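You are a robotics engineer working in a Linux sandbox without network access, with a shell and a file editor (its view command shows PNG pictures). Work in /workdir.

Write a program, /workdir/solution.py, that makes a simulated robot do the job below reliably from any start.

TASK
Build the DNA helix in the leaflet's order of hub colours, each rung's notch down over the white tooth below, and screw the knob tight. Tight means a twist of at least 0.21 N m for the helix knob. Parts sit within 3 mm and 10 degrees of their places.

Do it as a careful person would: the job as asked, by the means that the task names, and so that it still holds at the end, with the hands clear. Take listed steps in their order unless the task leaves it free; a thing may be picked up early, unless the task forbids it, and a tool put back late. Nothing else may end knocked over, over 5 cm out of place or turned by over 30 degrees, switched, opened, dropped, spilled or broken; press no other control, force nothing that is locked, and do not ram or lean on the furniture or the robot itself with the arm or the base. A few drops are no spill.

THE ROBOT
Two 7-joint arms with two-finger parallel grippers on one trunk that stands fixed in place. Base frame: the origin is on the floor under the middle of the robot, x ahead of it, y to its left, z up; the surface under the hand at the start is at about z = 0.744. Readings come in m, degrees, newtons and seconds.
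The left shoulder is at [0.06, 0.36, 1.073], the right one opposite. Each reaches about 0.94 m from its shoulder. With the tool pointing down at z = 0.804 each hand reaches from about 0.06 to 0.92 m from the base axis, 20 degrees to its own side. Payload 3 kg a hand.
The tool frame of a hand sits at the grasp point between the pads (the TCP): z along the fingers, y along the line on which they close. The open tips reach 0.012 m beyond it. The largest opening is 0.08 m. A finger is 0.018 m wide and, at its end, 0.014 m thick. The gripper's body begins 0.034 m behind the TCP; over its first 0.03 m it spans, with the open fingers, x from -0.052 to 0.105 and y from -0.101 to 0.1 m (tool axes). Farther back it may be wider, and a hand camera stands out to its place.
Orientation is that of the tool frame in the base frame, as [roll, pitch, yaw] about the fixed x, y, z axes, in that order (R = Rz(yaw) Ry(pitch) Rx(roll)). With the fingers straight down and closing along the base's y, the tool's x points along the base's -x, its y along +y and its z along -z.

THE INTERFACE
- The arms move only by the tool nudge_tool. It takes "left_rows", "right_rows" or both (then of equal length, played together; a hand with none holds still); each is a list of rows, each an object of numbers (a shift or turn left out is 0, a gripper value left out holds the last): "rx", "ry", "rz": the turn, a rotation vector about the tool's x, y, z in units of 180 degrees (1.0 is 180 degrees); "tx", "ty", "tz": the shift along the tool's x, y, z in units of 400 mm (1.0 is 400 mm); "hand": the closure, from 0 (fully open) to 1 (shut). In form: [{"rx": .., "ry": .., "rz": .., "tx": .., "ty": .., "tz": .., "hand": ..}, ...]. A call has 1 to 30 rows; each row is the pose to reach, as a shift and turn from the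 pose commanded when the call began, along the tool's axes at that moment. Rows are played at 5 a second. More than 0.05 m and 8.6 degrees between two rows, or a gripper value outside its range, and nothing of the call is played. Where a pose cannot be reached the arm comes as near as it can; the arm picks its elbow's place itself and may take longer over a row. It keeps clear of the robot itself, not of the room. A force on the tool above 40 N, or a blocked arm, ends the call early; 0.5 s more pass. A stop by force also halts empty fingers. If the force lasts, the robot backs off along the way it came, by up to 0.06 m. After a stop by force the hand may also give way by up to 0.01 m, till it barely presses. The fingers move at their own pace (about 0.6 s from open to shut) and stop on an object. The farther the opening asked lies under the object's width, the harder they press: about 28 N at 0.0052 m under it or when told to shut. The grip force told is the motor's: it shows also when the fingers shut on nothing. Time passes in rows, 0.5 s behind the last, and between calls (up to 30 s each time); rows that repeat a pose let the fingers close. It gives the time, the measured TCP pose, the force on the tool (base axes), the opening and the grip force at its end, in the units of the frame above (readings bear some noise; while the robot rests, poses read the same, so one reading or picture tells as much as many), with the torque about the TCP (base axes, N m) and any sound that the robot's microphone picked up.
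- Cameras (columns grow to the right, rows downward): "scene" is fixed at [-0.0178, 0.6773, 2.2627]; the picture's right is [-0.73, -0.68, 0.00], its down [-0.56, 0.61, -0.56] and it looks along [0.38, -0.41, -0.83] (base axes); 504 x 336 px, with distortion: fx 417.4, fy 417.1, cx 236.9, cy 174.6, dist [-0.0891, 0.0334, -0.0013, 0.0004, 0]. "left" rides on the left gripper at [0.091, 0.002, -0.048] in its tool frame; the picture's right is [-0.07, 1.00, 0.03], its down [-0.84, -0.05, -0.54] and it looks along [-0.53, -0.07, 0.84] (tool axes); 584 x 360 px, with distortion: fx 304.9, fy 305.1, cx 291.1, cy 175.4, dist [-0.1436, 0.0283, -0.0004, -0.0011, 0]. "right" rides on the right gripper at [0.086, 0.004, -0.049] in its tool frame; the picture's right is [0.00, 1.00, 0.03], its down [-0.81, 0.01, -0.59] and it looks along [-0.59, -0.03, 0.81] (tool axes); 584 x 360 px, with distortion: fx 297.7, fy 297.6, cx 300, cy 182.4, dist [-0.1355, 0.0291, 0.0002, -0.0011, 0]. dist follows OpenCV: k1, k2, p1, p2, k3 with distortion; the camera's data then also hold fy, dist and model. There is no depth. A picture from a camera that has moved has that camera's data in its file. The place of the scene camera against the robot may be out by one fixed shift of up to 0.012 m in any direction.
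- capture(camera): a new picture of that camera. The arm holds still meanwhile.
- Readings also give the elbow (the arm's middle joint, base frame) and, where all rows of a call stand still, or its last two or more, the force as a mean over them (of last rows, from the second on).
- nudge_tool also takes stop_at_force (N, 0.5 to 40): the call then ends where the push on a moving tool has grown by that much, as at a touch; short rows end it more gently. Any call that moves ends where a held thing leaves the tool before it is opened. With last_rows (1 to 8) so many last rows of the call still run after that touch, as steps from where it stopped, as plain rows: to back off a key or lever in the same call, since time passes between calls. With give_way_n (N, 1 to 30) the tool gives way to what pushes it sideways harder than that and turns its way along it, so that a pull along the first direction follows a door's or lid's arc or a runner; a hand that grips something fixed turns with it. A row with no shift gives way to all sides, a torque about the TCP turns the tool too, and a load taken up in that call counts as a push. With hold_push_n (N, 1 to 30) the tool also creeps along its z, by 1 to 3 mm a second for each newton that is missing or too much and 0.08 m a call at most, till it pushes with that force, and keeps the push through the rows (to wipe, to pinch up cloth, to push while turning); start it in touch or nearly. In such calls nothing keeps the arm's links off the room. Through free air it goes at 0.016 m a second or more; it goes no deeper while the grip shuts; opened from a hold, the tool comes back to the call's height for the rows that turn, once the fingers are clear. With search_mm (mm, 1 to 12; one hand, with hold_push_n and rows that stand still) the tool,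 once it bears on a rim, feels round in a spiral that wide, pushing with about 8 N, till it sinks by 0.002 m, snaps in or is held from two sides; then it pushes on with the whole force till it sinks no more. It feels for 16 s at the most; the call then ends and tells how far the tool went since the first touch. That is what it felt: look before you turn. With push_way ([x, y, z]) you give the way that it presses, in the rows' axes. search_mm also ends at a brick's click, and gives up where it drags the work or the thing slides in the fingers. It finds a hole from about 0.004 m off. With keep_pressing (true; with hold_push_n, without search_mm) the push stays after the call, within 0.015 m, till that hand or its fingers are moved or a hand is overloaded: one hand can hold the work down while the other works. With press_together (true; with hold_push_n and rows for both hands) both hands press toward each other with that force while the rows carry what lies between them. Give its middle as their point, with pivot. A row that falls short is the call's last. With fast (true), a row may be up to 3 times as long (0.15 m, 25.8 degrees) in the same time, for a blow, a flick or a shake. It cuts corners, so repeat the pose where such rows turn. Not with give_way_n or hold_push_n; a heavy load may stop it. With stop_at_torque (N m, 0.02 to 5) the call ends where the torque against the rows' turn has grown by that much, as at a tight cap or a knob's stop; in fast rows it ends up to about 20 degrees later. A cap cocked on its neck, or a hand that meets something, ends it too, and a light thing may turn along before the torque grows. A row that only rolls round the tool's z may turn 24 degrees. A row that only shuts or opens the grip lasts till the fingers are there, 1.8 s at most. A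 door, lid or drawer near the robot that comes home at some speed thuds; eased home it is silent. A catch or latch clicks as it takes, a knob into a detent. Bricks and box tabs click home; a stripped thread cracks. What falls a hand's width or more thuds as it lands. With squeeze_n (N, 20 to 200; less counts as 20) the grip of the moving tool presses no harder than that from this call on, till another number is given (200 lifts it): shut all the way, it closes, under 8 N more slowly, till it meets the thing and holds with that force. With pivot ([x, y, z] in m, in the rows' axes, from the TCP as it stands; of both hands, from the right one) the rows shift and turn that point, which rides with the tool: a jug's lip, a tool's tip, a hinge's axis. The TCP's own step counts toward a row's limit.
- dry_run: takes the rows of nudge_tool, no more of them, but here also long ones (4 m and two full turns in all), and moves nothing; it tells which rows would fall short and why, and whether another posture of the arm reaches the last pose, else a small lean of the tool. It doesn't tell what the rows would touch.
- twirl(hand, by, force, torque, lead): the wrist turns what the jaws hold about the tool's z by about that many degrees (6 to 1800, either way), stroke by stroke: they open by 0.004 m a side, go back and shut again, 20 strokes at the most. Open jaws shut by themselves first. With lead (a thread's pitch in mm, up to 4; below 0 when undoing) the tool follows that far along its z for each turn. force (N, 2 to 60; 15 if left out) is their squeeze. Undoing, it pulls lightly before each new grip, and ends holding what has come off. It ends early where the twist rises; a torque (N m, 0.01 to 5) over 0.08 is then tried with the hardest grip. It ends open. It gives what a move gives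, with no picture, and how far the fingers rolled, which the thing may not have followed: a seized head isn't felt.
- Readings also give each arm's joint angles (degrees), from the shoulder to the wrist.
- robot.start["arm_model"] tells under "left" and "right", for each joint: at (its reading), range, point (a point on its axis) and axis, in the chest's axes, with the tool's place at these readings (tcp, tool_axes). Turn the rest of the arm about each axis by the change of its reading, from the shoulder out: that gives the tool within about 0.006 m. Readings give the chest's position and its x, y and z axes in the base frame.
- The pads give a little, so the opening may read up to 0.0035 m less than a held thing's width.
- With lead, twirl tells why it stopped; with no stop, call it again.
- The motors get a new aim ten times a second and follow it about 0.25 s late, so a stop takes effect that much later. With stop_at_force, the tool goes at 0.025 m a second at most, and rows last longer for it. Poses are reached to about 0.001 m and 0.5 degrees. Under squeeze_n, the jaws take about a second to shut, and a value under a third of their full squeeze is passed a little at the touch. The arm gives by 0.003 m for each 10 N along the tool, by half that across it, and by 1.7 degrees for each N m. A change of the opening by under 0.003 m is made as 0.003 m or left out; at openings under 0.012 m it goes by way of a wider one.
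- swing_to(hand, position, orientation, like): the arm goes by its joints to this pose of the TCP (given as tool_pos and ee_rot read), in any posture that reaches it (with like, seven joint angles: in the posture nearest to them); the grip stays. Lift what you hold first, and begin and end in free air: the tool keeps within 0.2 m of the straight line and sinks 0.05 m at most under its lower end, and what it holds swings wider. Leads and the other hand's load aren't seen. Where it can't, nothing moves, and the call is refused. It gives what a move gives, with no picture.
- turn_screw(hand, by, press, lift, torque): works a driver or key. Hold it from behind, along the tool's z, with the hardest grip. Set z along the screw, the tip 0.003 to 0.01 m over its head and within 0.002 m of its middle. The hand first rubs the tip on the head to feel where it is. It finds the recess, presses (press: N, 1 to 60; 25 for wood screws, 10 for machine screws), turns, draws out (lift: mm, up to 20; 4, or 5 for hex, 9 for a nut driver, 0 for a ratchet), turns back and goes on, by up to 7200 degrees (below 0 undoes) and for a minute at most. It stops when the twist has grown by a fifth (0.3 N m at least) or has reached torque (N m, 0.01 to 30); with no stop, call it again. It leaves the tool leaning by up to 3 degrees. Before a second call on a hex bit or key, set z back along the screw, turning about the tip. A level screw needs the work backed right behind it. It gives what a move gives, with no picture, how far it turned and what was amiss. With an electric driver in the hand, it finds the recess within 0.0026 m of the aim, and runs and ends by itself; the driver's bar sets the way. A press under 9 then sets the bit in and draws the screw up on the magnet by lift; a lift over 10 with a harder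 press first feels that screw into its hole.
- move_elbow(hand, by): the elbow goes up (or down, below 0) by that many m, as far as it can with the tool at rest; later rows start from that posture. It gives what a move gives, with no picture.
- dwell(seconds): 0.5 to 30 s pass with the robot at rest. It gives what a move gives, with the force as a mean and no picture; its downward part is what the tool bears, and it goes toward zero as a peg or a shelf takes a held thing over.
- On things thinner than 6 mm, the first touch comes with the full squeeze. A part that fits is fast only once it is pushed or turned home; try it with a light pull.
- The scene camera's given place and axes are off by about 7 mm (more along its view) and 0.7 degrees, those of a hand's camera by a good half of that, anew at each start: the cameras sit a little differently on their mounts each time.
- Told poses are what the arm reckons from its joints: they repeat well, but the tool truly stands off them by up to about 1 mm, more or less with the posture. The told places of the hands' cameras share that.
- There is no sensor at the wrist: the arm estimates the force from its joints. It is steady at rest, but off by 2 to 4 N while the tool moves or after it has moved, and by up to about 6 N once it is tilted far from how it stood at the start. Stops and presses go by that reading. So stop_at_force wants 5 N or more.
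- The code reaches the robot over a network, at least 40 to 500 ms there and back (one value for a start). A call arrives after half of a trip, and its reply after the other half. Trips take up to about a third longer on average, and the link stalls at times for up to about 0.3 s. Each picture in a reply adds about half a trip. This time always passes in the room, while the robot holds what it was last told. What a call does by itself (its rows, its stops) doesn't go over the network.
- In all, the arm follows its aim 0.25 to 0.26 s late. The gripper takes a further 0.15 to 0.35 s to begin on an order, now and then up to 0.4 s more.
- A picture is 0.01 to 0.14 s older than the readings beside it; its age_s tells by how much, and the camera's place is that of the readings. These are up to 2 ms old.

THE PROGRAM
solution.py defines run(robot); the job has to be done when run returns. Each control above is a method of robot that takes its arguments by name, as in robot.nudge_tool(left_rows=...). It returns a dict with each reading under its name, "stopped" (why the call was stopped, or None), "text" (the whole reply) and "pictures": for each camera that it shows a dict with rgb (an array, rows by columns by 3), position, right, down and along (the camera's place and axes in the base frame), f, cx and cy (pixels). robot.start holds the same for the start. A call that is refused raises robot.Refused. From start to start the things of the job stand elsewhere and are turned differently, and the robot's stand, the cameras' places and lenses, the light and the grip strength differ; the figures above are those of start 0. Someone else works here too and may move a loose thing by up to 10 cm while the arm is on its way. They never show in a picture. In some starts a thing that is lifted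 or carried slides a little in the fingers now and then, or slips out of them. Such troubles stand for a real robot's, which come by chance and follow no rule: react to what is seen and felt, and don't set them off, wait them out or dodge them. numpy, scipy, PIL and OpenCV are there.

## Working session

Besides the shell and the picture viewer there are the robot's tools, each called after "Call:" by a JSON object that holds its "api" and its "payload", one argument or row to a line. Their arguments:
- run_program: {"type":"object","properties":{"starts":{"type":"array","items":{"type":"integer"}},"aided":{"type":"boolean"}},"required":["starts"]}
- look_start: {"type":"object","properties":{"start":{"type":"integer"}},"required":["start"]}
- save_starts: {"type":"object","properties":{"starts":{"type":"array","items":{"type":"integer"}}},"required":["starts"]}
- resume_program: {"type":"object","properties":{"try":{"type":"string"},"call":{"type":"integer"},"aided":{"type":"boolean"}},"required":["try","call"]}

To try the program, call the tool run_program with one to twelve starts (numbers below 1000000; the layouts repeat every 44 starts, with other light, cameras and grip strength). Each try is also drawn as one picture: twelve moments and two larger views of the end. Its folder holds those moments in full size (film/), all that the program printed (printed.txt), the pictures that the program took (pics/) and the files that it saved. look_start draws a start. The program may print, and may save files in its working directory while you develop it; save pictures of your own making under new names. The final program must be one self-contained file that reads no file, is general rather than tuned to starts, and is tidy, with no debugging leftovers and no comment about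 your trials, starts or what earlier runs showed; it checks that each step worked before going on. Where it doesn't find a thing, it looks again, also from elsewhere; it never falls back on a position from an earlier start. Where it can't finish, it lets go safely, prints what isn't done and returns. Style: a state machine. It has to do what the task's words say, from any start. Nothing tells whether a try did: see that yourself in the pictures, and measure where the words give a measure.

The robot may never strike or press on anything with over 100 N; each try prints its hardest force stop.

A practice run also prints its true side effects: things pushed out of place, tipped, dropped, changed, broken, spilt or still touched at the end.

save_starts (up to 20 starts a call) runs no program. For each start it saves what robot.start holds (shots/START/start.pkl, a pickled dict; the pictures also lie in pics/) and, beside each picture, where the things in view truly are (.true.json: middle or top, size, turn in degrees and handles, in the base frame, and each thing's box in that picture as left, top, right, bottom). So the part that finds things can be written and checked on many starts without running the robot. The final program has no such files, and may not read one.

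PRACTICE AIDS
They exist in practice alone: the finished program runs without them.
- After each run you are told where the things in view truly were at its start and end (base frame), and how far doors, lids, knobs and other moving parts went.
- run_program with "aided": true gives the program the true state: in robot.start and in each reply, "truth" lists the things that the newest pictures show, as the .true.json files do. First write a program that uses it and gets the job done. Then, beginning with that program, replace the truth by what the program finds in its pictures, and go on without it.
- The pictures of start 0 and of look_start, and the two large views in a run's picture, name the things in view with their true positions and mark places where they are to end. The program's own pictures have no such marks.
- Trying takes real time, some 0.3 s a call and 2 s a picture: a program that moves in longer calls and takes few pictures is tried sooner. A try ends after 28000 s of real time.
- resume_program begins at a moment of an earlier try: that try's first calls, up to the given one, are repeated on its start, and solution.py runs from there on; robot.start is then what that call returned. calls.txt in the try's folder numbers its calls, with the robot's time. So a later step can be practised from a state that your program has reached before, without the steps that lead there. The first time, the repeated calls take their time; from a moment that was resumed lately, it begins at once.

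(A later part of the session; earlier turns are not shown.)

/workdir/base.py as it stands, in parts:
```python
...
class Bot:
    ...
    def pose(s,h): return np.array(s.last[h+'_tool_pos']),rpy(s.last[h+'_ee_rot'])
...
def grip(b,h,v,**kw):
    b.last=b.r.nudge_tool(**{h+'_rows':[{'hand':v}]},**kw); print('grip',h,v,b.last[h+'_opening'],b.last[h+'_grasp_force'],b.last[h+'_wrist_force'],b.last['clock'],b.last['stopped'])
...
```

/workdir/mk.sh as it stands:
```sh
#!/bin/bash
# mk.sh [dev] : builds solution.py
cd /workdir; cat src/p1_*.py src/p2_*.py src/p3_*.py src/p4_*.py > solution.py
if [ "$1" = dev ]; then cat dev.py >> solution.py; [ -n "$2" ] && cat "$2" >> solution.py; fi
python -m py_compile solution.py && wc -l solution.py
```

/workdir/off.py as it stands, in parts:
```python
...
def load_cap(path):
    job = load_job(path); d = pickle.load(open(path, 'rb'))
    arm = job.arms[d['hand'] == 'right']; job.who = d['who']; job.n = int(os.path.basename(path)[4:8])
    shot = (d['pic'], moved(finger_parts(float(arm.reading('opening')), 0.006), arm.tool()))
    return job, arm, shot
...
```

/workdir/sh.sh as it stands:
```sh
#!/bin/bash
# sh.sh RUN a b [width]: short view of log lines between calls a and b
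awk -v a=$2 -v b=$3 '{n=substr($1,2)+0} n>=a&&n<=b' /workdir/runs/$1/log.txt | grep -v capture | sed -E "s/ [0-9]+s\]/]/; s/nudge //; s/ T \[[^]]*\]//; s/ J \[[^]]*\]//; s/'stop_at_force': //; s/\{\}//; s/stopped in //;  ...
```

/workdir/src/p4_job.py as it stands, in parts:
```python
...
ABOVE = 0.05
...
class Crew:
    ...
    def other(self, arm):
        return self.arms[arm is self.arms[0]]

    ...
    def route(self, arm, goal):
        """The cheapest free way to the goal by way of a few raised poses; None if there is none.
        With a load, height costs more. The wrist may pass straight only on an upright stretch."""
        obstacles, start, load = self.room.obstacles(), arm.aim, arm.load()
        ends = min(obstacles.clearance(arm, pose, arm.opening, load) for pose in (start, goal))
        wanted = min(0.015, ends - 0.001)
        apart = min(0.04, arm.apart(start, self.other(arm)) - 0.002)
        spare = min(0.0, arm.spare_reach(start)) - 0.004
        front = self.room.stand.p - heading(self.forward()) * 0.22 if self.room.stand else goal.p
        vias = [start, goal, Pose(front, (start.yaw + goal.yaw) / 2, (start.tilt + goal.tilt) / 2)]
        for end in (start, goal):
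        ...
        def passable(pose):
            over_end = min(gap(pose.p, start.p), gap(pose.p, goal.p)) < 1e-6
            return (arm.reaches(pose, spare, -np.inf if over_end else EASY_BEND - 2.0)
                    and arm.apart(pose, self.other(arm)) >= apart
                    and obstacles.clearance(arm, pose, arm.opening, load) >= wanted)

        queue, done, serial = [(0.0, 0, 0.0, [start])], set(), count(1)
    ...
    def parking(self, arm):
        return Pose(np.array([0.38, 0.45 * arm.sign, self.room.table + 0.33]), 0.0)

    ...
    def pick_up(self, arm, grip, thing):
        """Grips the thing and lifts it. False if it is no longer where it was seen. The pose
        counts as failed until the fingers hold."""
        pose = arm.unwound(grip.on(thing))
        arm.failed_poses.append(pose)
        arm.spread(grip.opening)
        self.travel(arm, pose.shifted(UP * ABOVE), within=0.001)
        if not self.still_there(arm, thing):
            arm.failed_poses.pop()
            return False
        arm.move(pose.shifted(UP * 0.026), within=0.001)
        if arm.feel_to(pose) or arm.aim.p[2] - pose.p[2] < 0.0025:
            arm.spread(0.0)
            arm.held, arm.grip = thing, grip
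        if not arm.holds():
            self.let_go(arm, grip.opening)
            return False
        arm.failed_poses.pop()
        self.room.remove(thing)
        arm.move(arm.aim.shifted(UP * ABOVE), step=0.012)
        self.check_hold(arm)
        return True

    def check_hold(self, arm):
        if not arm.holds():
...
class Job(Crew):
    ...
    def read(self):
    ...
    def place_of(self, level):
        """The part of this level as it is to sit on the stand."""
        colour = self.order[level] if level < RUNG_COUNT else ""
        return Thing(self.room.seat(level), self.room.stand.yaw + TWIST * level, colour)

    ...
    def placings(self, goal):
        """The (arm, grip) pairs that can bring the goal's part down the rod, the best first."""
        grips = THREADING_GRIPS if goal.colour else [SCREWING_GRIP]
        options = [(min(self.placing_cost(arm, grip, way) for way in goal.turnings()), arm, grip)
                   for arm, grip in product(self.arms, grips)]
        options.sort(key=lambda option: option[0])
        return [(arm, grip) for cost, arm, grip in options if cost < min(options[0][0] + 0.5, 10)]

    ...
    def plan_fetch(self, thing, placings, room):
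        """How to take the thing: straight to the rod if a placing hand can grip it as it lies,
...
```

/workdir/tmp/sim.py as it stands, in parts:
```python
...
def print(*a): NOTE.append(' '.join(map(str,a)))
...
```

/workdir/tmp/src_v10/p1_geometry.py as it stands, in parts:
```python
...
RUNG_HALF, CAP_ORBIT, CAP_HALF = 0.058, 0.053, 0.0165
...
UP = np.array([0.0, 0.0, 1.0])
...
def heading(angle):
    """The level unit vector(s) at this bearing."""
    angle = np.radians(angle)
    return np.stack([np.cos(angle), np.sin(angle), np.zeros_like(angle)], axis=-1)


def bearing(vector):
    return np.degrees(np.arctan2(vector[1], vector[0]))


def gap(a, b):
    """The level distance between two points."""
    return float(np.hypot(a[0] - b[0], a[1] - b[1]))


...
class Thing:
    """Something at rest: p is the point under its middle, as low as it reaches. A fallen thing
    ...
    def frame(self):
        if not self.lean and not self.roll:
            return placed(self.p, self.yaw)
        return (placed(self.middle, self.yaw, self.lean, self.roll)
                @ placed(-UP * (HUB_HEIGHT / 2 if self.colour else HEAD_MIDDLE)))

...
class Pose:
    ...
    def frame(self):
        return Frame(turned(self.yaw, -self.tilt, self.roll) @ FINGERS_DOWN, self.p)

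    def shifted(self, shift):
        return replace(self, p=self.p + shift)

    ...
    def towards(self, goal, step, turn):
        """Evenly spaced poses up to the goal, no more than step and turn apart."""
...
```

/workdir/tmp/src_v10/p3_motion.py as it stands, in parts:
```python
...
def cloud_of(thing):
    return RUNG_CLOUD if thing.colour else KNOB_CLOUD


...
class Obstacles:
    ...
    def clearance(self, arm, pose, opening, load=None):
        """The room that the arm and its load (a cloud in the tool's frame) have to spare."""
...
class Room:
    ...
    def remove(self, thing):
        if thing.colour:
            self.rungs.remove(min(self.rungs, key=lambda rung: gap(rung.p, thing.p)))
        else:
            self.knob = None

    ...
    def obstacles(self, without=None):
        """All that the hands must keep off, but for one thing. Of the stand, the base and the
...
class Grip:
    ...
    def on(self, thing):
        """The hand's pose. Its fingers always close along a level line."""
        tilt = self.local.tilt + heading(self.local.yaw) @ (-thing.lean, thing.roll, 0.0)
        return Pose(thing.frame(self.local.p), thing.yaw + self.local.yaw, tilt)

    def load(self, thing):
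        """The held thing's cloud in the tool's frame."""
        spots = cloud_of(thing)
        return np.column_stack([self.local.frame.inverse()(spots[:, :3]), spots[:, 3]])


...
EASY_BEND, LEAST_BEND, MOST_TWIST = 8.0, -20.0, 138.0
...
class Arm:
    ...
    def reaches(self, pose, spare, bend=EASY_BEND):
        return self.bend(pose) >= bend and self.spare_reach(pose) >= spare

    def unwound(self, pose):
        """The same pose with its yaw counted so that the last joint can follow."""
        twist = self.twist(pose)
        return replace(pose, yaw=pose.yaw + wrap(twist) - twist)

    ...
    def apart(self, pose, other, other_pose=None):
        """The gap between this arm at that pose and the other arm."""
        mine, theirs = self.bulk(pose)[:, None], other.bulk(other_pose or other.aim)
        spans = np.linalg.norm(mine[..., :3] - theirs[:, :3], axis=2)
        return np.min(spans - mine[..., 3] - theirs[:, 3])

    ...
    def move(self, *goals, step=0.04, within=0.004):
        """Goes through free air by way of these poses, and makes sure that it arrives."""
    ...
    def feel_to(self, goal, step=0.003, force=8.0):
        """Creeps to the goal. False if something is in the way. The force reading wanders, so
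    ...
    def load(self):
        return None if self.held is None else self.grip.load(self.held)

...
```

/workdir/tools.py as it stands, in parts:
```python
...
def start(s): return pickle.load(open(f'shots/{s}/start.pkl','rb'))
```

```bash
cd /workdir; ./sh.sh 044_start34 1048 1120 150 | grep -vE "move_|\] [lr] 1 " | grep -E "close|righting|pick|STOP|PRINT|STATE|\] r " | sed -E 's/ op 0.0/ o/' | tail -48
```

```text
[1048] r 4 [0.6396,-0.2987,1.1095] [180.0,-2.8,179.9] F [0.9,1.0,0.6] o801 
[1050] STATE fetch level 9
[1051] r 7 [0.6145,-0.1314,0.9795] [-180.0,-8.2,-158.9] F [0.9,0.1,0.8] o801 
[1054] r 15 [0.6478,-0.1814,0.8452] [179.9,21.9,-93.6] F [-0.4,-0.5,0.5] o801 
[1057] r 13 [0.5389,-0.1615,0.9497] [-179.7,12.1,-158.7] F [-1.7,0.2,0.2] o801 
[1059] close yellow [ 0.6537 -0.1268 0.7393] 1.7 12 175 true [0.653,-0.127,0.748] yaw -1.0 tilt 167 z [0.725,0.771]
[1059] righting ('right',36,-59,80,array([-0.0539,0.022 ,0. ]))
[1063] r 13 [0.6032,-0.1486,0.8197] [-179.9,35.7,-88.3] F [-1.4,1.1,-0.2] o241 
[1064] r 2 [0.6034,-0.1487,0.8199] [-179.8,35.7,-88.3] F [-1.6,0.9,-0.4] o241 
[1066] r 2 [0.6034,-0.1492,0.7957] [-179.9,35.9,-88.3] F [-3.2,1.1,-0.2] o241 
[1067] r 10 {8.0} [0.6039,-0.1494,0.77] [-179.8,35.9,-88.3] F [-0.4,1.3,-1.2] o241 
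[1070] r 6 [0.6034,-0.1496,0.8198] [-179.8,35.8,-88.4] F [-0.3,0.3,-0.9] o STOP row 6 held thing left the tool; the commanded pose is now the 
[1070] PRINT FETCH: the right arm was stopped: row 6 held thing left the tool; the commanded pose is now the measured one
[1070] STATE recover level 9
[1074] r 21 {8.0} [0.6036,-0.1497,0.9199] [-179.8,35.9,-88.3] F [-1.7,2.1,-1.9] o241 
[1075] r 15 [0.3791,-0.4491,1.0638] [-179.9,0.0,179.7] F [0.8,1.5,-0.5] o241 
[1075] STATE survey level 9
[1082] r 7 [0.5605,-0.2995,1.1088] [-180.0,-18.2,-180.0] F [-1.7,2.2,0.4] o241 
[1088] r 4 [0.6396,-0.2998,1.1083] [-179.9,-3.1,179.8] F [0.5,0.8,-0.3] o798 
[1091] STATE fetch level 9
[1092] r 7 [0.6078,-0.1428,0.9788] [-179.9,-8.1,-159.5] F [-0.5,0.1,1.9] o798 
[1096] r 15 [0.6401,-0.1925,0.8448] [179.8,21.9,-94.3] F [-0.1,-0.3,-0.9] o798 
[1099] r 10 [0.5322,-0.1722,0.9497] [-179.9,11.9,-159.6] F [0.4,1.5,0.3] o798 
[1101] close yellow [ 0.6496 -0.1386 0.7392] -26.1 12 175 true [0.649,-0.139,0.748] yaw -28.0 tilt 167 z [0.725,0.771]
[1101] righting None
[1105] r 18 [0.6521,-0.1421,0.8087] [179.9,26.9,-54.1] F [-1.0,2.6,0.0] o416 
[1108] r 2 [0.6522,-0.1421,0.7847] [179.9,26.9,-54.1] F [-0.5,2.9,-0.5] o416 
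[1109] r 10 {8.0} [0.6525,-0.1423,0.7589] [179.9,26.9,-54.1] F [-1.5,1.9,1.1] o416 
[1112] r 6 [0.6519,-0.1422,0.8086] [179.9,26.9,-54.1] F [-0.6,0.5,-1.9] o311 
[1112] pick True right w 0.031 tilt 27.0 o42 cost 2.45 true [0.649,-0.139,0.797] yaw -29.0 tilt 177 z [0.783,0.81]
[1113] r 24 [0.4366,0.0849,0.7996] [180.0,27.1,40.4] F [0.3,-0.1,2.7] o308 
[1114] r 4 [0.437,0.0853,0.7652] [180.0,27.2,40.2] F [0.7,0.4,1.7] o308 
[1115] r 12 {6.0} [0.4371,0.0855,0.7537] [180.0,27.2,40.2] F [1.2,0.7,1.4] o308 STOP row 11 force on the tool changed by as much as was asked; th
[1116] r 5 {6.0} [0.4371,0.0855,0.7536] [-180.0,26.9,40.2] F [0.6,0.5,0.4] o308 STOP row 5 force on the tool changed by as much as was asked; the
[1119] r 6 [0.4371,0.0855,0.8039] [-180.0,26.9,40.2] F [2.2,0.7,0.9] o42 
[1119] STATE fetch level 9
[1120] r 30 [0.3814,-0.4499,1.0649] [-179.9,-0.2,-179.9] F [0.2,1.6,1.1] o42 
```

```bash
cd /workdir && sed -n 1,194p src/p3_motion.py
```

```text
# ---------------------------------------------------------------------------- the room
class Trouble(Exception):
    """A step did not work."""


class Stuck(Trouble):
    """An arm touches nothing, but its joints do not get it to its aim."""


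def cloud(xs, ys, zs, pad):
    return [(*point, pad) for point in product(xs, ys, zs)]


@lru_cache
def hand_cloud(opening):
    """Points of the hand in the tool's frame, each with the room that it wants around it.
    Only the first TIP_POINTS may come near the floor."""
    def fingers(xs, depths, zs, pad):
        return cloud(xs, np.outer((-1, 1), opening / 2 + np.array(depths)).ravel(), zs, pad)

    return np.array(
        fingers(np.linspace(-0.009, 0.009, 5), np.linspace(0, 0.014, 4), (0.012, 0.006, 0), 0.001)
        + fingers((-0.009, 0, 0.009), (0, 0.009, 0.018), (-0.008, -0.016), 0.002)
        + fingers((-0.01, 0.01), (0, 0.013, 0.026), (-0.028,), 0.004)
        + cloud((-0.022, 0, 0.022), np.linspace(-0.09, 0.09, 11), (-0.044, -0.07, -0.1), 0.012)
        + cloud((-0.046,), (-0.01, 0, 0.01), (-0.05, -0.075), 0.008)
        + cloud((0.079,), (-0.016, -0.005, 0.005, 0.016), (-0.034,), 0.004)
        + cloud((0.092,), (-0.016, -0.005, 0.005, 0.016), (-0.047,), 0.004)
        + cloud((0.105,), (-0.016, -0.005, 0.005, 0.016), (-0.06,), 0.004)
        + [(0.075, 0, -0.07, 0.018), (0.05, 0, -0.09, 0.018),
           (0, 0, -0.14, 0.06), (0, 0, -0.21, 0.075)])


TIP_POINTS = 120
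RUNG_CLOUD = np.array(cloud(np.linspace(-0.05, 0.05, 7), (-0.011, 0.011), (0.008,), 0.008))
KNOB_CLOUD = np.array([(0.0, 0.0, 0.012, 0.016)])
Solid = namedtuple("Solid", "frame half rounding")


def cloud_of(thing):
    return RUNG_CLOUD if thing.colour else KNOB_CLOUD


def post(foot, radius, height):
    return Solid(placed(foot), (radius, radius, height), radius)


def rung_solids(rung):
    frame, top = rung.frame, HUB_HEIGHT + TOOTH_HEIGHT
    shapes = [(0.0, (HUB_RADIUS, HUB_RADIUS, top / 2), HUB_RADIUS),
              (0.0, (CAP_ORBIT, 0.006, 0.006), 0.0),
              *((side * CAP_ORBIT, (0.005, CAP_HALF, HUB_HEIGHT / 2), 0.003) for side in (-1, 1))]
    return [Solid(frame @ placed((x, 0.0, half[2])), half, rounding)
            for x, half, rounding in shapes]


def tray_solids(tray):
    long, wide = TRAY_HALF
    walls = [((side * (long - TRAY_WALL / 2), 0.0, 0.0), (TRAY_WALL / 2, wide, TRAY_RIM))
             for side in (-1, 1)]
    walls += [((0.0, side * (wide - TRAY_WALL / 2), 0.0), (long, TRAY_WALL / 2, TRAY_RIM))
              for side in (-1, 1)]
    return [Solid(tray.frame @ placed(middle), half, 0.0) for middle, half in walls]


class Obstacles:
    """Boxes with rounded upright edges, over a floor."""

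    def __init__(self, solids, floor):
        self.floor = floor
        self.axes = np.array([solid.frame.R for solid in solids])
        self.middles = np.array([solid.frame.p for solid in solids])
        self.halves = np.array([solid.half for solid in solids])
        self.roundings = np.array([solid.rounding for solid in solids])

    def distance(self, points):
        """From each point to the nearest box, up to 0.12."""
        middle = points.mean(axis=0)
        spans = np.linalg.norm(self.halves, axis=1) + np.linalg.norm(points - middle, axis=1).max()
        near = np.linalg.norm(self.middles - middle, axis=1) < spans + 0.12
        rounding = self.roundings[near, None]
        local = (points - self.middles[near, None]) @ self.axes[near]
        out = np.abs(local) - self.halves[near, None]
        x, y, z = out[..., 0] + rounding, out[..., 1] + rounding, out[..., 2]
        level = np.hypot(np.maximum(x, 0), np.maximum(y, 0)) - rounding
        return np.hypot(np.maximum(level, 0), np.maximum(z, 0)).min(axis=0, initial=0.12)

    def around(self, thing):
        """The distances from the points of a lying thing to the nearest box."""
        return self.distance(thing.frame(cloud_of(thing)[:, :3]))

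    def clearance(self, arm, pose, opening, load=None):
        """The room that the arm and its load (a cloud in the tool's frame) have to spare."""
        hand, forearm = hand_cloud(round(opening, 3)), arm.forearm(pose)
        spots = hand if load is None else np.vstack([hand, load])
        points = pose.frame(spots[:, :3])
        return min(np.min(self.distance(points) - spots[:, 3]),
                   np.min(self.distance(forearm[:, :3]) - forearm[:, 3]),
                   np.min((points[:, 2] - self.floor - spots[:, 3])[TIP_POINTS:len(hand)]))


@dataclass
class Room:
    """What is known of the table and the things on it. The stack holds the rungs that are set;
    rod_taken says that one more part is, or may be, on the rod."""
    table: float = 0.744
    stand: Thing = None
    sheet: Frame = None
    knob: Thing = None
    trays: list = field(default_factory=list)
    rungs: list = field(default_factory=list)
    stack: list = field(default_factory=list)
    rod_taken: bool = False

    def patch(self):
        """The middle and the half sizes of the part of the table that the arms can reach."""
        return np.array([0.65, -0.08, self.table]), 0.33, 0.66

    def ground(self, p):
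        """The point of the table or of a tray's floor under p."""
        inside = any(np.all(np.abs(tray.frame.inverse()(p)[:2]) < TRAY_HALF) for tray in self.trays)
        return np.array([p[0], p[1], self.table + TRAY_FLOOR * inside])

    def seat(self, level):
        """The point on the rod's axis where the rung of this level rests."""
        return self.stand.p + UP * (COLLAR_TOP + HUB_HEIGHT * level)

    def stack_top(self):
        return COLLAR_TOP + HUB_HEIGHT * len(self.stack) + 0.025 * self.rod_taken

    def stack_parts(self):
        return [drum(RUNG_HALF, COLLAR_TOP, self.stack_top())] if self.stack else []

    def is_free(self, p, margin):
        """Whether p lies off the stand and this far from the middle lines of the known rungs."""
        spines = [rung.frame(np.linspace((-0.04, 0, 0), (0.04, 0, 0), 9)) for rung in self.rungs]
        return (gap(p, self.stand.p) > BASE_RADIUS
                and all(gap(p, point) > margin for spine in spines for point in spine))

    def near_kit(self, p):
        return gap(p, self.stand.p) < 0.36 or any(gap(p, tray.p) < 0.28 for tray in self.trays)

    def add(self, thing):
        if thing.colour:
            self.rungs.append(thing)
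        else:
            self.knob = thing

    def remove(self, thing):
        if thing.colour:
            self.rungs.remove(min(self.rungs, key=lambda rung: gap(rung.p, thing.p)))
        else:
            self.knob = None

    def screens(self):
        """What stands up from the table and may hide, or be mistaken for, a loose thing."""
        parts = []
        if self.sheet:
            sheet = block((0.0,), np.linspace(-0.5, 0.5, 9) * SHEET_WIDTH,
                          np.linspace(-0.28, 0.01, 7))
            parts += moved([sheet], self.sheet @ placed(np.zeros(3), 0.0, SHEET_LEAN))
        return parts + moved(self.stack_parts(), self.stand.frame)

    def obstacles(self, without=None):
        """All that the hands must keep off, but for one thing. Of the stand, the base and the
        bare rod always count."""
        if self.stand is None:
            everything = Solid(placed((0.8, 0.0, self.table)), (0.4, 1.0, 0.28), 0.0)
            return Obstacles([everything], self.table)
        # Until the leaflet is found, all the room behind the stand counts as taken.
        sheet = self.sheet or placed(self.stand.p + (0.2, 0.0, HEADER_HEIGHT))
        width = SHEET_WIDTH / 2 + 0.015 if self.sheet else 0.6
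        slope = sheet @ placed(np.zeros(3), 0.0, SHEET_LEAN) @ placed((0.094, 0.0, -0.175))
        solids = [Solid(slope, (0.1, width, 0.2), 0.0),
                  Solid(sheet @ placed((0.33, 0.0, 0.0)), (0.3, 1.5, 1.5), 0.0),
                  post(self.stand.p, BASE_RADIUS + 0.002, 0.017)]
        if without is self.stand:
            solids.append(post(self.stand.p, ROD_RADIUS, ROD_TOP))
        else:
            solids += [post(self.stand.p, HUB_RADIUS, COLLAR_TOP + TOOTH_HEIGHT),
                       post(self.stand.p, 0.012, ROD_TOP + 0.003)]
        if without is not self.stand and (self.stack or self.rod_taken):
            solids.append(post(self.stand.p, RUNG_HALF + 0.003, self.stack_top()))
        return Obstacles(solids + self.loose_solids(without), self.table + 0.002)

    def loose_solids(self, without=None):
        solids = [solid for tray in self.trays for solid in tray_solids(tray)]
        solids += [solid for rung in self.rungs if rung is not without
                   for solid in rung_solids(rung)]
        if self.knob not in (None, without):
            solids.append(post(self.knob.p, KNOB_RADIUS + 0.001, KNOB_HEIGHT))
        return solids
```

```bash
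cd /workdir && cat > tmp/g8.py <<'EOF'
exec(open('/workdir/off.py').read())
job,arm,shot=load_cap(sorted(glob.glob('/workdir/runs/044_start34/cap_110*'))[-1])
room=job.room; arm=job.arms[1]
th=Thing(np.array([0.6496,-0.1386,0.7392]),-26.1,'yellow',12,175); room.rungs=[th]
job.arms[0].aim=job.parking(job.arms[0])
plan=job.plan_fetch(th,job.placings(job.place_of(9)),room)
print(plan.grip, plan.target)
room.rungs=[]
arm.aim=arm.unwound(plan.grip.on(plan.thing)).shifted(UP*ABOVE); arm.held,arm.grip,arm.opening=plan.thing,plan.grip,0.0; arm.readings['right_opening']=0.031
goal=arm.unwound(plan.grip.on(plan.target)).shifted(UP*ABOVE)
path=job.route(arm,goal); ob=room.obstacles(); here=arm.aim
print(here.p,here.yaw,ob.clearance(arm,here,0.0,arm.load()))
for p in path:
    print(p.p,round(p.yaw),[round(1000*ob.clearance(arm,q,0.0,arm.load())) for q in here.towards(p,0.015,7)]); here=p
EOF
python tmp/g8.py
```

```text
Grip(local=Pose(p=array([0.0335, 0.001 , 0.0151]), yaw=180.0, tilt=14.0, roll=0.0), opening=0.018, width=0.0114, cost=1.1333333333333333) Thing(p=array([0.4333, 0.0823, 0.7337]), yaw=np.float64(-316.6478678286932), colour='yellow', lean=0.0, roll=0.0)
[ 0.6801 -0.1524  0.8077] 153.89999999999998 -0.008
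[ 0.6801 -0.1524  0.8737] 154 [-8, -8, -8, -8, -8]
[0.457  0.106  0.9837] 223 [-8, -8, -8, -8, -8, -8, -8, -8, -8, -8, 4, 16, 23, 28, 36, 40, 40, 40, 40, 40, 40, 40, 40, 40]
[0.457  0.106  0.7988] 223 [40, 40, 40, 40, 40, 40, 40, 40, 40, 40, 40, 40, 40]
```

```bash
cd /workdir && cat > tmp/e52.py <<'EOF'
import sys; sys.path.insert(0,'/workdir'); from ed import *
sub(P3,'''        """From each point to the nearest box, up to 0.12."""''','''        """From each point to the nearest box, up to 0.12; below zero inside a round one."""''')
sub(P3,'''        return np.hypot(np.maximum(level, 0), np.maximum(z, 0)).min(axis=0, initial=0.12)
''','''        inside = np.minimum(np.maximum(level, z), 0)
        return (np.hypot(np.maximum(level, 0), np.maximum(z, 0)) + inside).min(axis=0, initial=0.12)
''')
sub(P3,'''    def near_kit(self, p):''','''    def overhang(self, thing):
        """How far the stack's rungs may reach over a lying thing."""
        spots = cloud_of(thing)
        gaps = [gap(point, self.stand.p) for point in thing.frame(spots[:, :3])] - spots[:, 3]
        return max(RUNG_HALF + 0.004 - gaps.min(), 0.0) if self.stack else 0.0

    def near_kit(self, p):''')
sub(P4,'''        With a load, height costs more. The wrist may pass straight only on an upright stretch."""''',
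'''        With a load, height costs more. The wrist may pass straight only on an upright stretch,
        and from an end that has no room to spare the way has to lead outwards."""''')
sub(P4,'''            over_end = min(gap(pose.p, start.p), gap(pose.p, goal.p)) < 1e-6
            return (arm.reaches(pose, spare, -np.inf if over_end else EASY_BEND - 2.0)
                    and arm.apart(pose, self.other(arm)) >= apart
                    and obstacles.clearance(arm, pose, arm.opening, load) >= wanted)
''','''            aside = min(gap(pose.p, start.p), gap(pose.p, goal.p))
            needed = max(wanted, min(wanted + 0.2 * aside, 0.002))
            return (arm.reaches(pose, spare, -np.inf if aside < 1e-6 else EASY_BEND - 2.0)
                    and arm.apart(pose, self.other(arm)) >= apart
                    and obstacles.clearance(arm, pose, arm.opening, load) >= needed)
''')
sub(P4,'''        """Grips the thing and lifts it. False if it is no longer where it was seen. The pose
        counts as failed until the fingers hold."""''','''        """Grips the thing, draws it from under the stack if need be, and lifts it. False if it
        is no longer where it was seen. The pose counts as failed until the fingers hold."""''')
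sub(P4,'''        self.room.remove(thing)
        arm.move(arm.aim.shifted(UP * ABOVE), step=0.012)
''','''        self.room.remove(thing)
        outwards = heading(bearing(thing.p - self.room.stand.p)) * self.room.overhang(thing)
        if outwards.any():
            arm.feel_to(arm.aim.shifted(outwards + UP * 0.005))
        arm.move(arm.aim.shifted(UP * ABOVE), step=0.012)
''')
EOF
python tmp/e52.py; awk 'length>100' src/*.py; python tmp/g8.py; time python tmp/sim.py 40 42 1 2>&1 | tail -8 | cut -c1-200; python res.py 044_start34 1091 fetch
```

```text
Grip(local=Pose(p=array([0.0335, 0.001 , 0.0151]), yaw=180.0, tilt=14.0, roll=0.0), opening=0.018, width=0.0114, cost=1.1333333333333333) Thing(p=array([0.4333, 0.0823, 0.7337]), yaw=np.float64(-316.6478678286932), colour='yellow', lean=0.0, roll=0.0)
[ 0.6801 -0.1524  0.8077] 153.89999999999998 -0.025757738811868533
[ 0.6801 -0.1524  0.8037] 154 [-25, -22]
[ 0.5747 -0.1877  0.9837] 154 [-24, -24, -22, -20, -16, -12, -7, -1, 4, 16, 29, 40, 40, 40, 40]
[0.457  0.106  0.8737] 223 [40, 40, 40, 40, 40, 31, 24, 22, 25, 19, 16, 17, 15, 21, 18, 17, 24, 28, 26, 30, 40, 40, 40]
[0.457  0.106  0.7988] 223 [40, 40, 40, 40, 40]
ok 40 0 True [ 0.56 -0.11] 10 510 [-0.016, 0.057] [('thread', 0, 'l', 96, -93), ('check_rung', 0)] 4  {} 26
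ok 41 0 True [ 0.68 -0.05] 10 465 [0.016, 0.051] [('fetch', 0, 'l', 35, -134), ('fetch', 6)] 4  {} 22
2555 solution.py
044_start34 1091
real	0m48.346s
user	0m48.025s
sys	0m0.082s
```

Call:
{"api": "resume_program", "payload": {
  "try": "044_start34",
  "call": 1091,
  "aided": true
}}

```text
start 34: the program ran to its end; ended at 2610 s after 691 calls; force stops 0; side effects: none; picture: runs/045_start34/film.png
truly, at the start (base frame, m): helix stand middle [0.59, -0.068, 0.829], turned -165.0 degrees; helix rung middle [0.739, 0.226, 0.747], turned 160.0 degrees; helix rung middle [0.641, 0.26, 0.747], turned 58.0 degrees; helix rung middle [0.58, -0.261, 0.747], turned 85.0 degrees; helix rung middle [0.619, -0.401, 0.747], turned 107.0 degrees; helix rung middle [0.71, 0.056, 0.747], turned -114.0 degrees; helix rung middle [0.648, -0.254, 0.747], turned 77.0 degrees; helix rung middle [0.555, -0.398, 0.747], turned -91.0 degrees; helix rung middle [0.639, 0.106, 0.747], turned -126.0 degrees; helix rung middle [0.716, -0.269, 0.747], turned 89.0 degrees; helix rung middle [0.591, 0.131, 0.747], turned 55.0 degrees; helix knob middle [0.73, -0.457, 0.748], turned -176.0 degrees; left rung tray middle [0.678, 0.166, 0.742], turned -115.0 degrees; right rung tray middle [0.639, -0.334, 0.742], turned -91.0 degrees; helix leaflet middle [0.901, -0.104, 0.866], turned -98.0 degrees
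truly, at the end (base frame, m): helix stand middle [0.59, -0.068, 0.829], turned -165.0 degrees; helix rung middle [0.59, -0.068, 0.844], turned 17.0 degrees; helix rung middle [0.59, -0.068, 0.874], turned 88.0 degrees; helix rung middle [0.59, -0.069, 0.799], turned -100.0 degrees; helix rung middle [0.646, -0.125, 0.749], turned -2.0 degrees; helix rung middle [0.59, -0.068, 0.814], turned -57.0 degrees; helix rung middle [0.59, -0.069, 0.769], turned -164.0 degrees; helix rung middle [0.591, -0.068, 0.859], turned 52.0 degrees; helix rung middle [0.59, -0.068, 0.784], turned -130.0 degrees; helix rung middle [0.425, 0.003, 0.743], turned -22.0 degrees; helix rung middle [0.59, -0.069, 0.829], turned -20.0 degrees; helix knob middle [0.73, -0.457, 0.748], turned -176.0 degrees; right rung tray middle [0.639, -0.334, 0.742], turned -91.0 degrees
[1098] FETCH: a rung has been moved
[1144] FETCH: a rung has been moved
[1193] FETCH: a rung has been moved
[1242] FETCH: a rung has been moved
[1286] FETCH: a rung has been moved
[1330] FETCH: a rung has been moved
[1374] FETCH: a rung has been moved
[1418] FETCH: a rung has been moved
[1463] FETCH: a rung has been moved
[1507] FETCH: a rung has been moved
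[1552] FETCH: a rung has been moved
[1600] FETCH: a rung has been moved
[1649] FETCH: a rung has been moved
[1693] FETCH: a rung has been moved
[1737] FETCH: a rung has been moved
[1782] Not done: 1 rungs are still to be set, and the knob is not tight.
calls 1782 clock 2609.9
```

```bash
cd /workdir && head -3 runs/044_start34/calls.txt | cut -c1-150; wc -l runs/044_start34/calls.txt runs/042_start34/calls.txt; grep -E "^ *(1090|1091|1092|1093)\b" runs/044_start34/calls.txt | cut -c1-150; grep -E "^\[1091 " runs/044_start34/log.txt | cut -c1-100; head -5 runs/045_start34/log.txt | cut -c1-200
```

```text
1 0.1 s capture
2 0.2 s capture
3 1.9 s nudge_tool
 1863 runs/044_start34/calls.txt
 1835 runs/042_start34/calls.txt
 3698 total
1090 1671.6 s nudge_tool
1091 1671.7 s capture
1092 1676.2 s nudge_tool
1093 1677.9 s move_elbow
[1091 1672s]   capture right 28
[1091 1672s] stock True 1 rungs 2 trays; stand [ 0.5898 -0.0683  0.7337] knob [ 0.731  -0.4572  0.73
[1091 1672s] ODD helix rung [0.649, -0.139, 0.748] yaw -28.0 tilt 167 z [0.725, 0.771]
[1091 1672s] STATE fetch level 9
[1091 0s] STATE fetch level 9
[1092 1675s]     nudge r 7 {} [0.6088, -0.1421, 0.9907] [-179.9, -8.0, -159.1] F [0.6, 0.9, -0.1] T [0.09, 0.18, -0.05] op 0.0798 J [-17, 21, 42, 107, -15, 66, 11]  
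[1093 1676s]     nudge r 2 {} [0.6089, -0.1424, 0.9907] [-180.0, -8.0, -159.1] F [0.6, 0.8, -0.1] T [0.09, 0.18, -0.05] op 0.0798 J [-17, 21, 42, 107, -15, 66, 11]  
[1094 1677s]     move_ r 0 {'hand': 'right', 'by': 0.3} [0.6089, -0.1422, 0.9908] [-180.0, -8.0, -159.1] F [0.8, 0.4, 0.6] T [0.05, 0.16, -0.09] op 0.0798 J [-6, 18, 30, 108, -10, 65, 7]  
[1095 1678s]     nudge r 2 {} [0.6084, -0.1445, 0.9796] [-179.9, -8.0, -159.1] F [0.3, 0.6, 0.9] T [-0.05, 0.1, -0.06] op 0.0798 J [-6, 19, 30, 108, -10, 63, 7]  
```

```bash
cd /workdir && python res.py 042_start34 1084 check_rung
```

```text
2555 solution.py
042_start34 1084
```

Call:
{"api": "resume_program", "payload": {
  "try": "042_start34",
  "call": 1084,
  "aided": true
}}

```text
start 34: the program ran to its end; ended at 2659 s after 543 calls; force stops 0; side effects: none; picture: runs/046_start34/film.png
truly, at the start (base frame, m): helix stand middle [0.59, -0.068, 0.829], turned -165.0 degrees; helix rung middle [0.739, 0.226, 0.747], turned 160.0 degrees; helix rung middle [0.641, 0.26, 0.747], turned 58.0 degrees; helix rung middle [0.58, -0.261, 0.747], turned 85.0 degrees; helix rung middle [0.619, -0.401, 0.747], turned 107.0 degrees; helix rung middle [0.71, 0.056, 0.747], turned -114.0 degrees; helix rung middle [0.648, -0.254, 0.747], turned 77.0 degrees; helix rung middle [0.555, -0.398, 0.747], turned -91.0 degrees; helix rung middle [0.639, 0.106, 0.747], turned -126.0 degrees; helix rung middle [0.716, -0.269, 0.747], turned 89.0 degrees; helix rung middle [0.591, 0.131, 0.747], turned 55.0 degrees; helix knob middle [0.73, -0.457, 0.748], turned -176.0 degrees; left rung tray middle [0.678, 0.166, 0.742], turned -115.0 degrees; right rung tray middle [0.639, -0.334, 0.742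], turned -91.0 degrees; helix leaflet middle [0.901, -0.104, 0.866], turned -98.0 degrees
truly, at the end (base frame, m): helix stand middle [0.589, -0.064, 0.829], turned -170.0 degrees; helix rung middle [0.589, -0.064, 0.844], turned 12.0 degrees; helix rung middle [0.589, -0.064, 0.874], turned 83.0 degrees; helix rung middle [0.589, -0.064, 0.799], turned -104.0 degrees; helix rung middle [0.589, -0.064, 0.904], turned 156.0 degrees; helix rung middle [0.589, -0.064, 0.814], turned -61.0 degrees; helix rung middle [0.589, -0.064, 0.769], turned -168.0 degrees; helix rung middle [0.589, -0.064, 0.859], turned 48.0 degrees; helix rung middle [0.589, -0.064, 0.784], turned -134.0 degrees; helix rung middle [0.589, -0.064, 0.889], turned 118.0 degrees; helix rung middle [0.589, -0.064, 0.829], turned -24.0 degrees; helix knob middle [0.589, -0.064, 0.92], turned 164.0 degrees; right rung tray middle [0.613, -0.29, 0.742], turned -92.0 degrees
[1160] FETCH: the yellow rung did not come into the hand
[1210] FETCH: a rung has been moved
[1627] The helix is built, and the knob took a twist of 0.25 N m.
calls 1627 clock 2658.7
```

```bash
cd /workdir && cat > tmp/g9.py <<'EOF'
import re,os,sys,numpy as np
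num=r'-?\d+\.?\d*(?:e-?\d+)?'
for run in sorted(os.listdir('/workdir/runs')):
    if run<sys.argv[1] or not os.path.exists(f'/workdir/runs/{run}/log.txt'): continue
    state=''; S=[]
    for l in open(f'/workdir/runs/{run}/log.txt'):
        m=re.search(r'STATE (\w+)',l)
        if m:
            state=m[1]
            if state=='tighten': S.append(([],[],[]))
        if state=='tighten' and re.search(r'nudge [lr] 3 ',l):
            T=float(re.search(r' T \[[^,]*,[^,]*, ('+num+')',l)[1]); y=re.findall(num,l[l.rindex('['):])
            if 'hold_push' in l: S[-1][1].append(T); S[-1][2].append(y)
            elif not S[-1][1]: S[-1][0].append(T)
    for a,b,y in S:
        i=np.mean(a[-24:]); t=np.array(b)-i
        print(run[:3],run[9:],'idle %.2f sd %.2f'%(i,np.std(a[-24:])),' '.join('%d'%(100*x) for x in t))
EOF
python tmp/g9.py 042
```

```text
042 194 idle -0.01 sd 0.06 16 30 13 28 31 27 13 10 22
042 194 idle -0.01 sd 0.06 15 16 49 25 29
042 4403 idle -0.10 sd 0.08 18 18 46 37
042 4449 idle 0.05 sd 0.11 19 21 40 47
042 4451 idle 0.32 sd 0.08 17 1 -6 18 43 53 59
042 4499 idle 0.06 sd 0.11 16 21 22 46 37
042 4547 idle -0.04 sd 0.07 23 31 25 23 35 36 35
042 4737 idle 0.01 sd 0.07 42 32 41 38
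042 4833 idle 0.10 sd 0.06 29 37 40 27
043 34 idle -0.12 sd 0.05 11 14 17 8 11
043 34 idle -0.09 sd 0.06 12 22 27 25 12 25 35 26 28 34
044 34 idle 0.21 sd 0.06 8 0 8 15 17 0 -9 0 10 4 10 16 33 19 13 18 19 37 26 8 0 -7 1 7
044 34 idle 0.21 sd 0.09 25 30 15 2 -7 18 17 27 24 22 24 17 16 3 15 13
046 34 idle -0.09 sd 0.06 4 16 11 21 20 15 24 26 3 22 28 11 7 13 10 24 25 14 21 21 17 10 8 8
046 34 idle -0.09 sd 0.08 31 26 23 16 19 20 31
```

```bash
cd /workdir && cat > tmp/g10.py <<'EOF'
import pickle,glob,os,sys,re,numpy as np
w=lambda a:(a+180)%360-180
for run in sorted(os.listdir('/workdir/runs')):
    if run<sys.argv[1]: continue
    sts=sorted(int(os.path.basename(f)[3:7]) for f in glob.glob(f'/workdir/runs/{run}/st_*_check_knob.pkl'))
    fs=sorted(glob.glob(f'/workdir/runs/{run}/cap_*_check_knob_*.pkl'))
    if not fs or len(sts)>9: continue
    A=[]
    for s,e in zip(sts,sts[1:]+[9999]):
        f=[f for f in fs if s<int(os.path.basename(f)[4:8])<=e][-1]
        T=pickle.load(open(f,'rb'))['truth']; g=lambda n:[t['yaw'] for t in T if t['name']==n]
        A.append(g('helix knob')[0]-g('helix stand')[0] if g('helix knob') and g('helix stand') else np.nan)
    L=open(f'/workdir/runs/{run}/log.txt').read()
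    tw=re.findall(r'\] twist (\[.*?\]) ',L); tw=[round(float(x),2) for x in re.findall(r'\(([-\d.]+)\)',tw[-1])] if tw else []
    print(run[:3],run[9:],[ '%.0f'%((A[0]-a-2160+180)%360-180) for a in A[1:]],tw,re.findall(r'at about ([\d.]+) N m',L))
EOF
python tmp/g10.py 037; cat tmp/k2.py | head -5; grep -h grasp_force -m1 start0/* 2>/dev/null | head -1; python - <<'EOF'
import pickle,glob
for r in sorted(glob.glob('/workdir/runs/039*')+glob.glob('/workdir/runs/042*')):
    f=sorted(glob.glob(r+'/st_*_thread.pkl'))
    if f:
        d=pickle.load(open(f[0],'rb'))['readings']; print(r[-9:].split('t')[-1],max(d['left_grasp_force'],d['right_grasp_force']),end='; ')
EOF
```

```text
039 176 ['150', '-89', '32', '58'] [0.1, 0.04, 0.32] []
039 180 ['150', '-92', '28', '61'] [0.09, 0.21, 0.3] []
039 181 ['23', '45'] [0.3] []
039 186 ['-5', '29'] [0.31] []
039 192 ['7', '48'] [0.3] []
039 193 ['128', '-110', '1', '51'] [0.09, 0.23, 0.34] []
039 194 ['-28', '34', '35'] [0.29, 0.28] []
039 208 ['-68', '32'] [0.35] []
039 30 ['44', '52'] [0.35] ['0.52', '0.52']
039 34 ['-49', '34'] [0.31] []
039 38 ['-39', '37'] [0.32] []
039 40 ['50', '56'] [0.31] ['0.54', '0.54', '0.60', '0.60']
040 192 ['38', '49'] [0.37] []
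042 194 ['31', '32', '33'] [0.26, 0.3] ['0.48', '0.48']
042 4403 ['22', '28'] [0.3] ['0.44', '0.44']
042 4449 ['50', '67'] [0.32] ['0.43', '0.43']
042 4451 ['60', '73'] [0.43] ['0.51', '0.51']
042 4499 ['47', '69'] [0.32] ['0.39', '0.39']
042 4547 ['38', '58'] [0.32] []
042 4737 ['53', '66'] [0.39] ['0.39', '0.39']
042 4833 ['60', '62'] [0.34] ['0.51', '0.51']
043 34 ['27', '27', '38'] [0.13, 0.32] ['0.38', '0.38']
044 34 ['-28', '35', '38'] [0.26, 0.24] []
046 34 ['31', '41', '41'] [0.22, 0.25] ['0.33', '0.33']
import re,glob,numpy as np
for f in sorted(glob.glob('/workdir/runs/0[34][0-9]_*/log.txt')):
    on=False; out=[]
    for l in open(f):
        if 'STATE' in l: on='tighten' in l; zs=[]; ts=[]
176 26.4; 180 25.0; 181 34.3; 186 31.4; 192 25.1; 193 30.0; 194 21.7; 208 23.3; 30 28.7; 34 19.8; 38 28.6; 40 33.4; 194 22.4; 34 20.3; 4401 21.8; 4403 37.8; 4449 34.7; 4451 26.8; 4499 25.1; 4547 42.0; 4737 37.2; 4833 34.8; 
```

```bash
cd /workdir && ./mk.sh && awk 'length>100' solution.py; rm -rf tmp/src_v11; cp -r src tmp/src_v11; cp solution.py tmp/solution_v11.py; tail -5 solution.py; df -h /workdir | tail -1
```

```text
2417 solution.py
        return State.DONE


def run(robot):
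    Job(robot).run()
/dev/vda        252G   13G   70G  15% /
```

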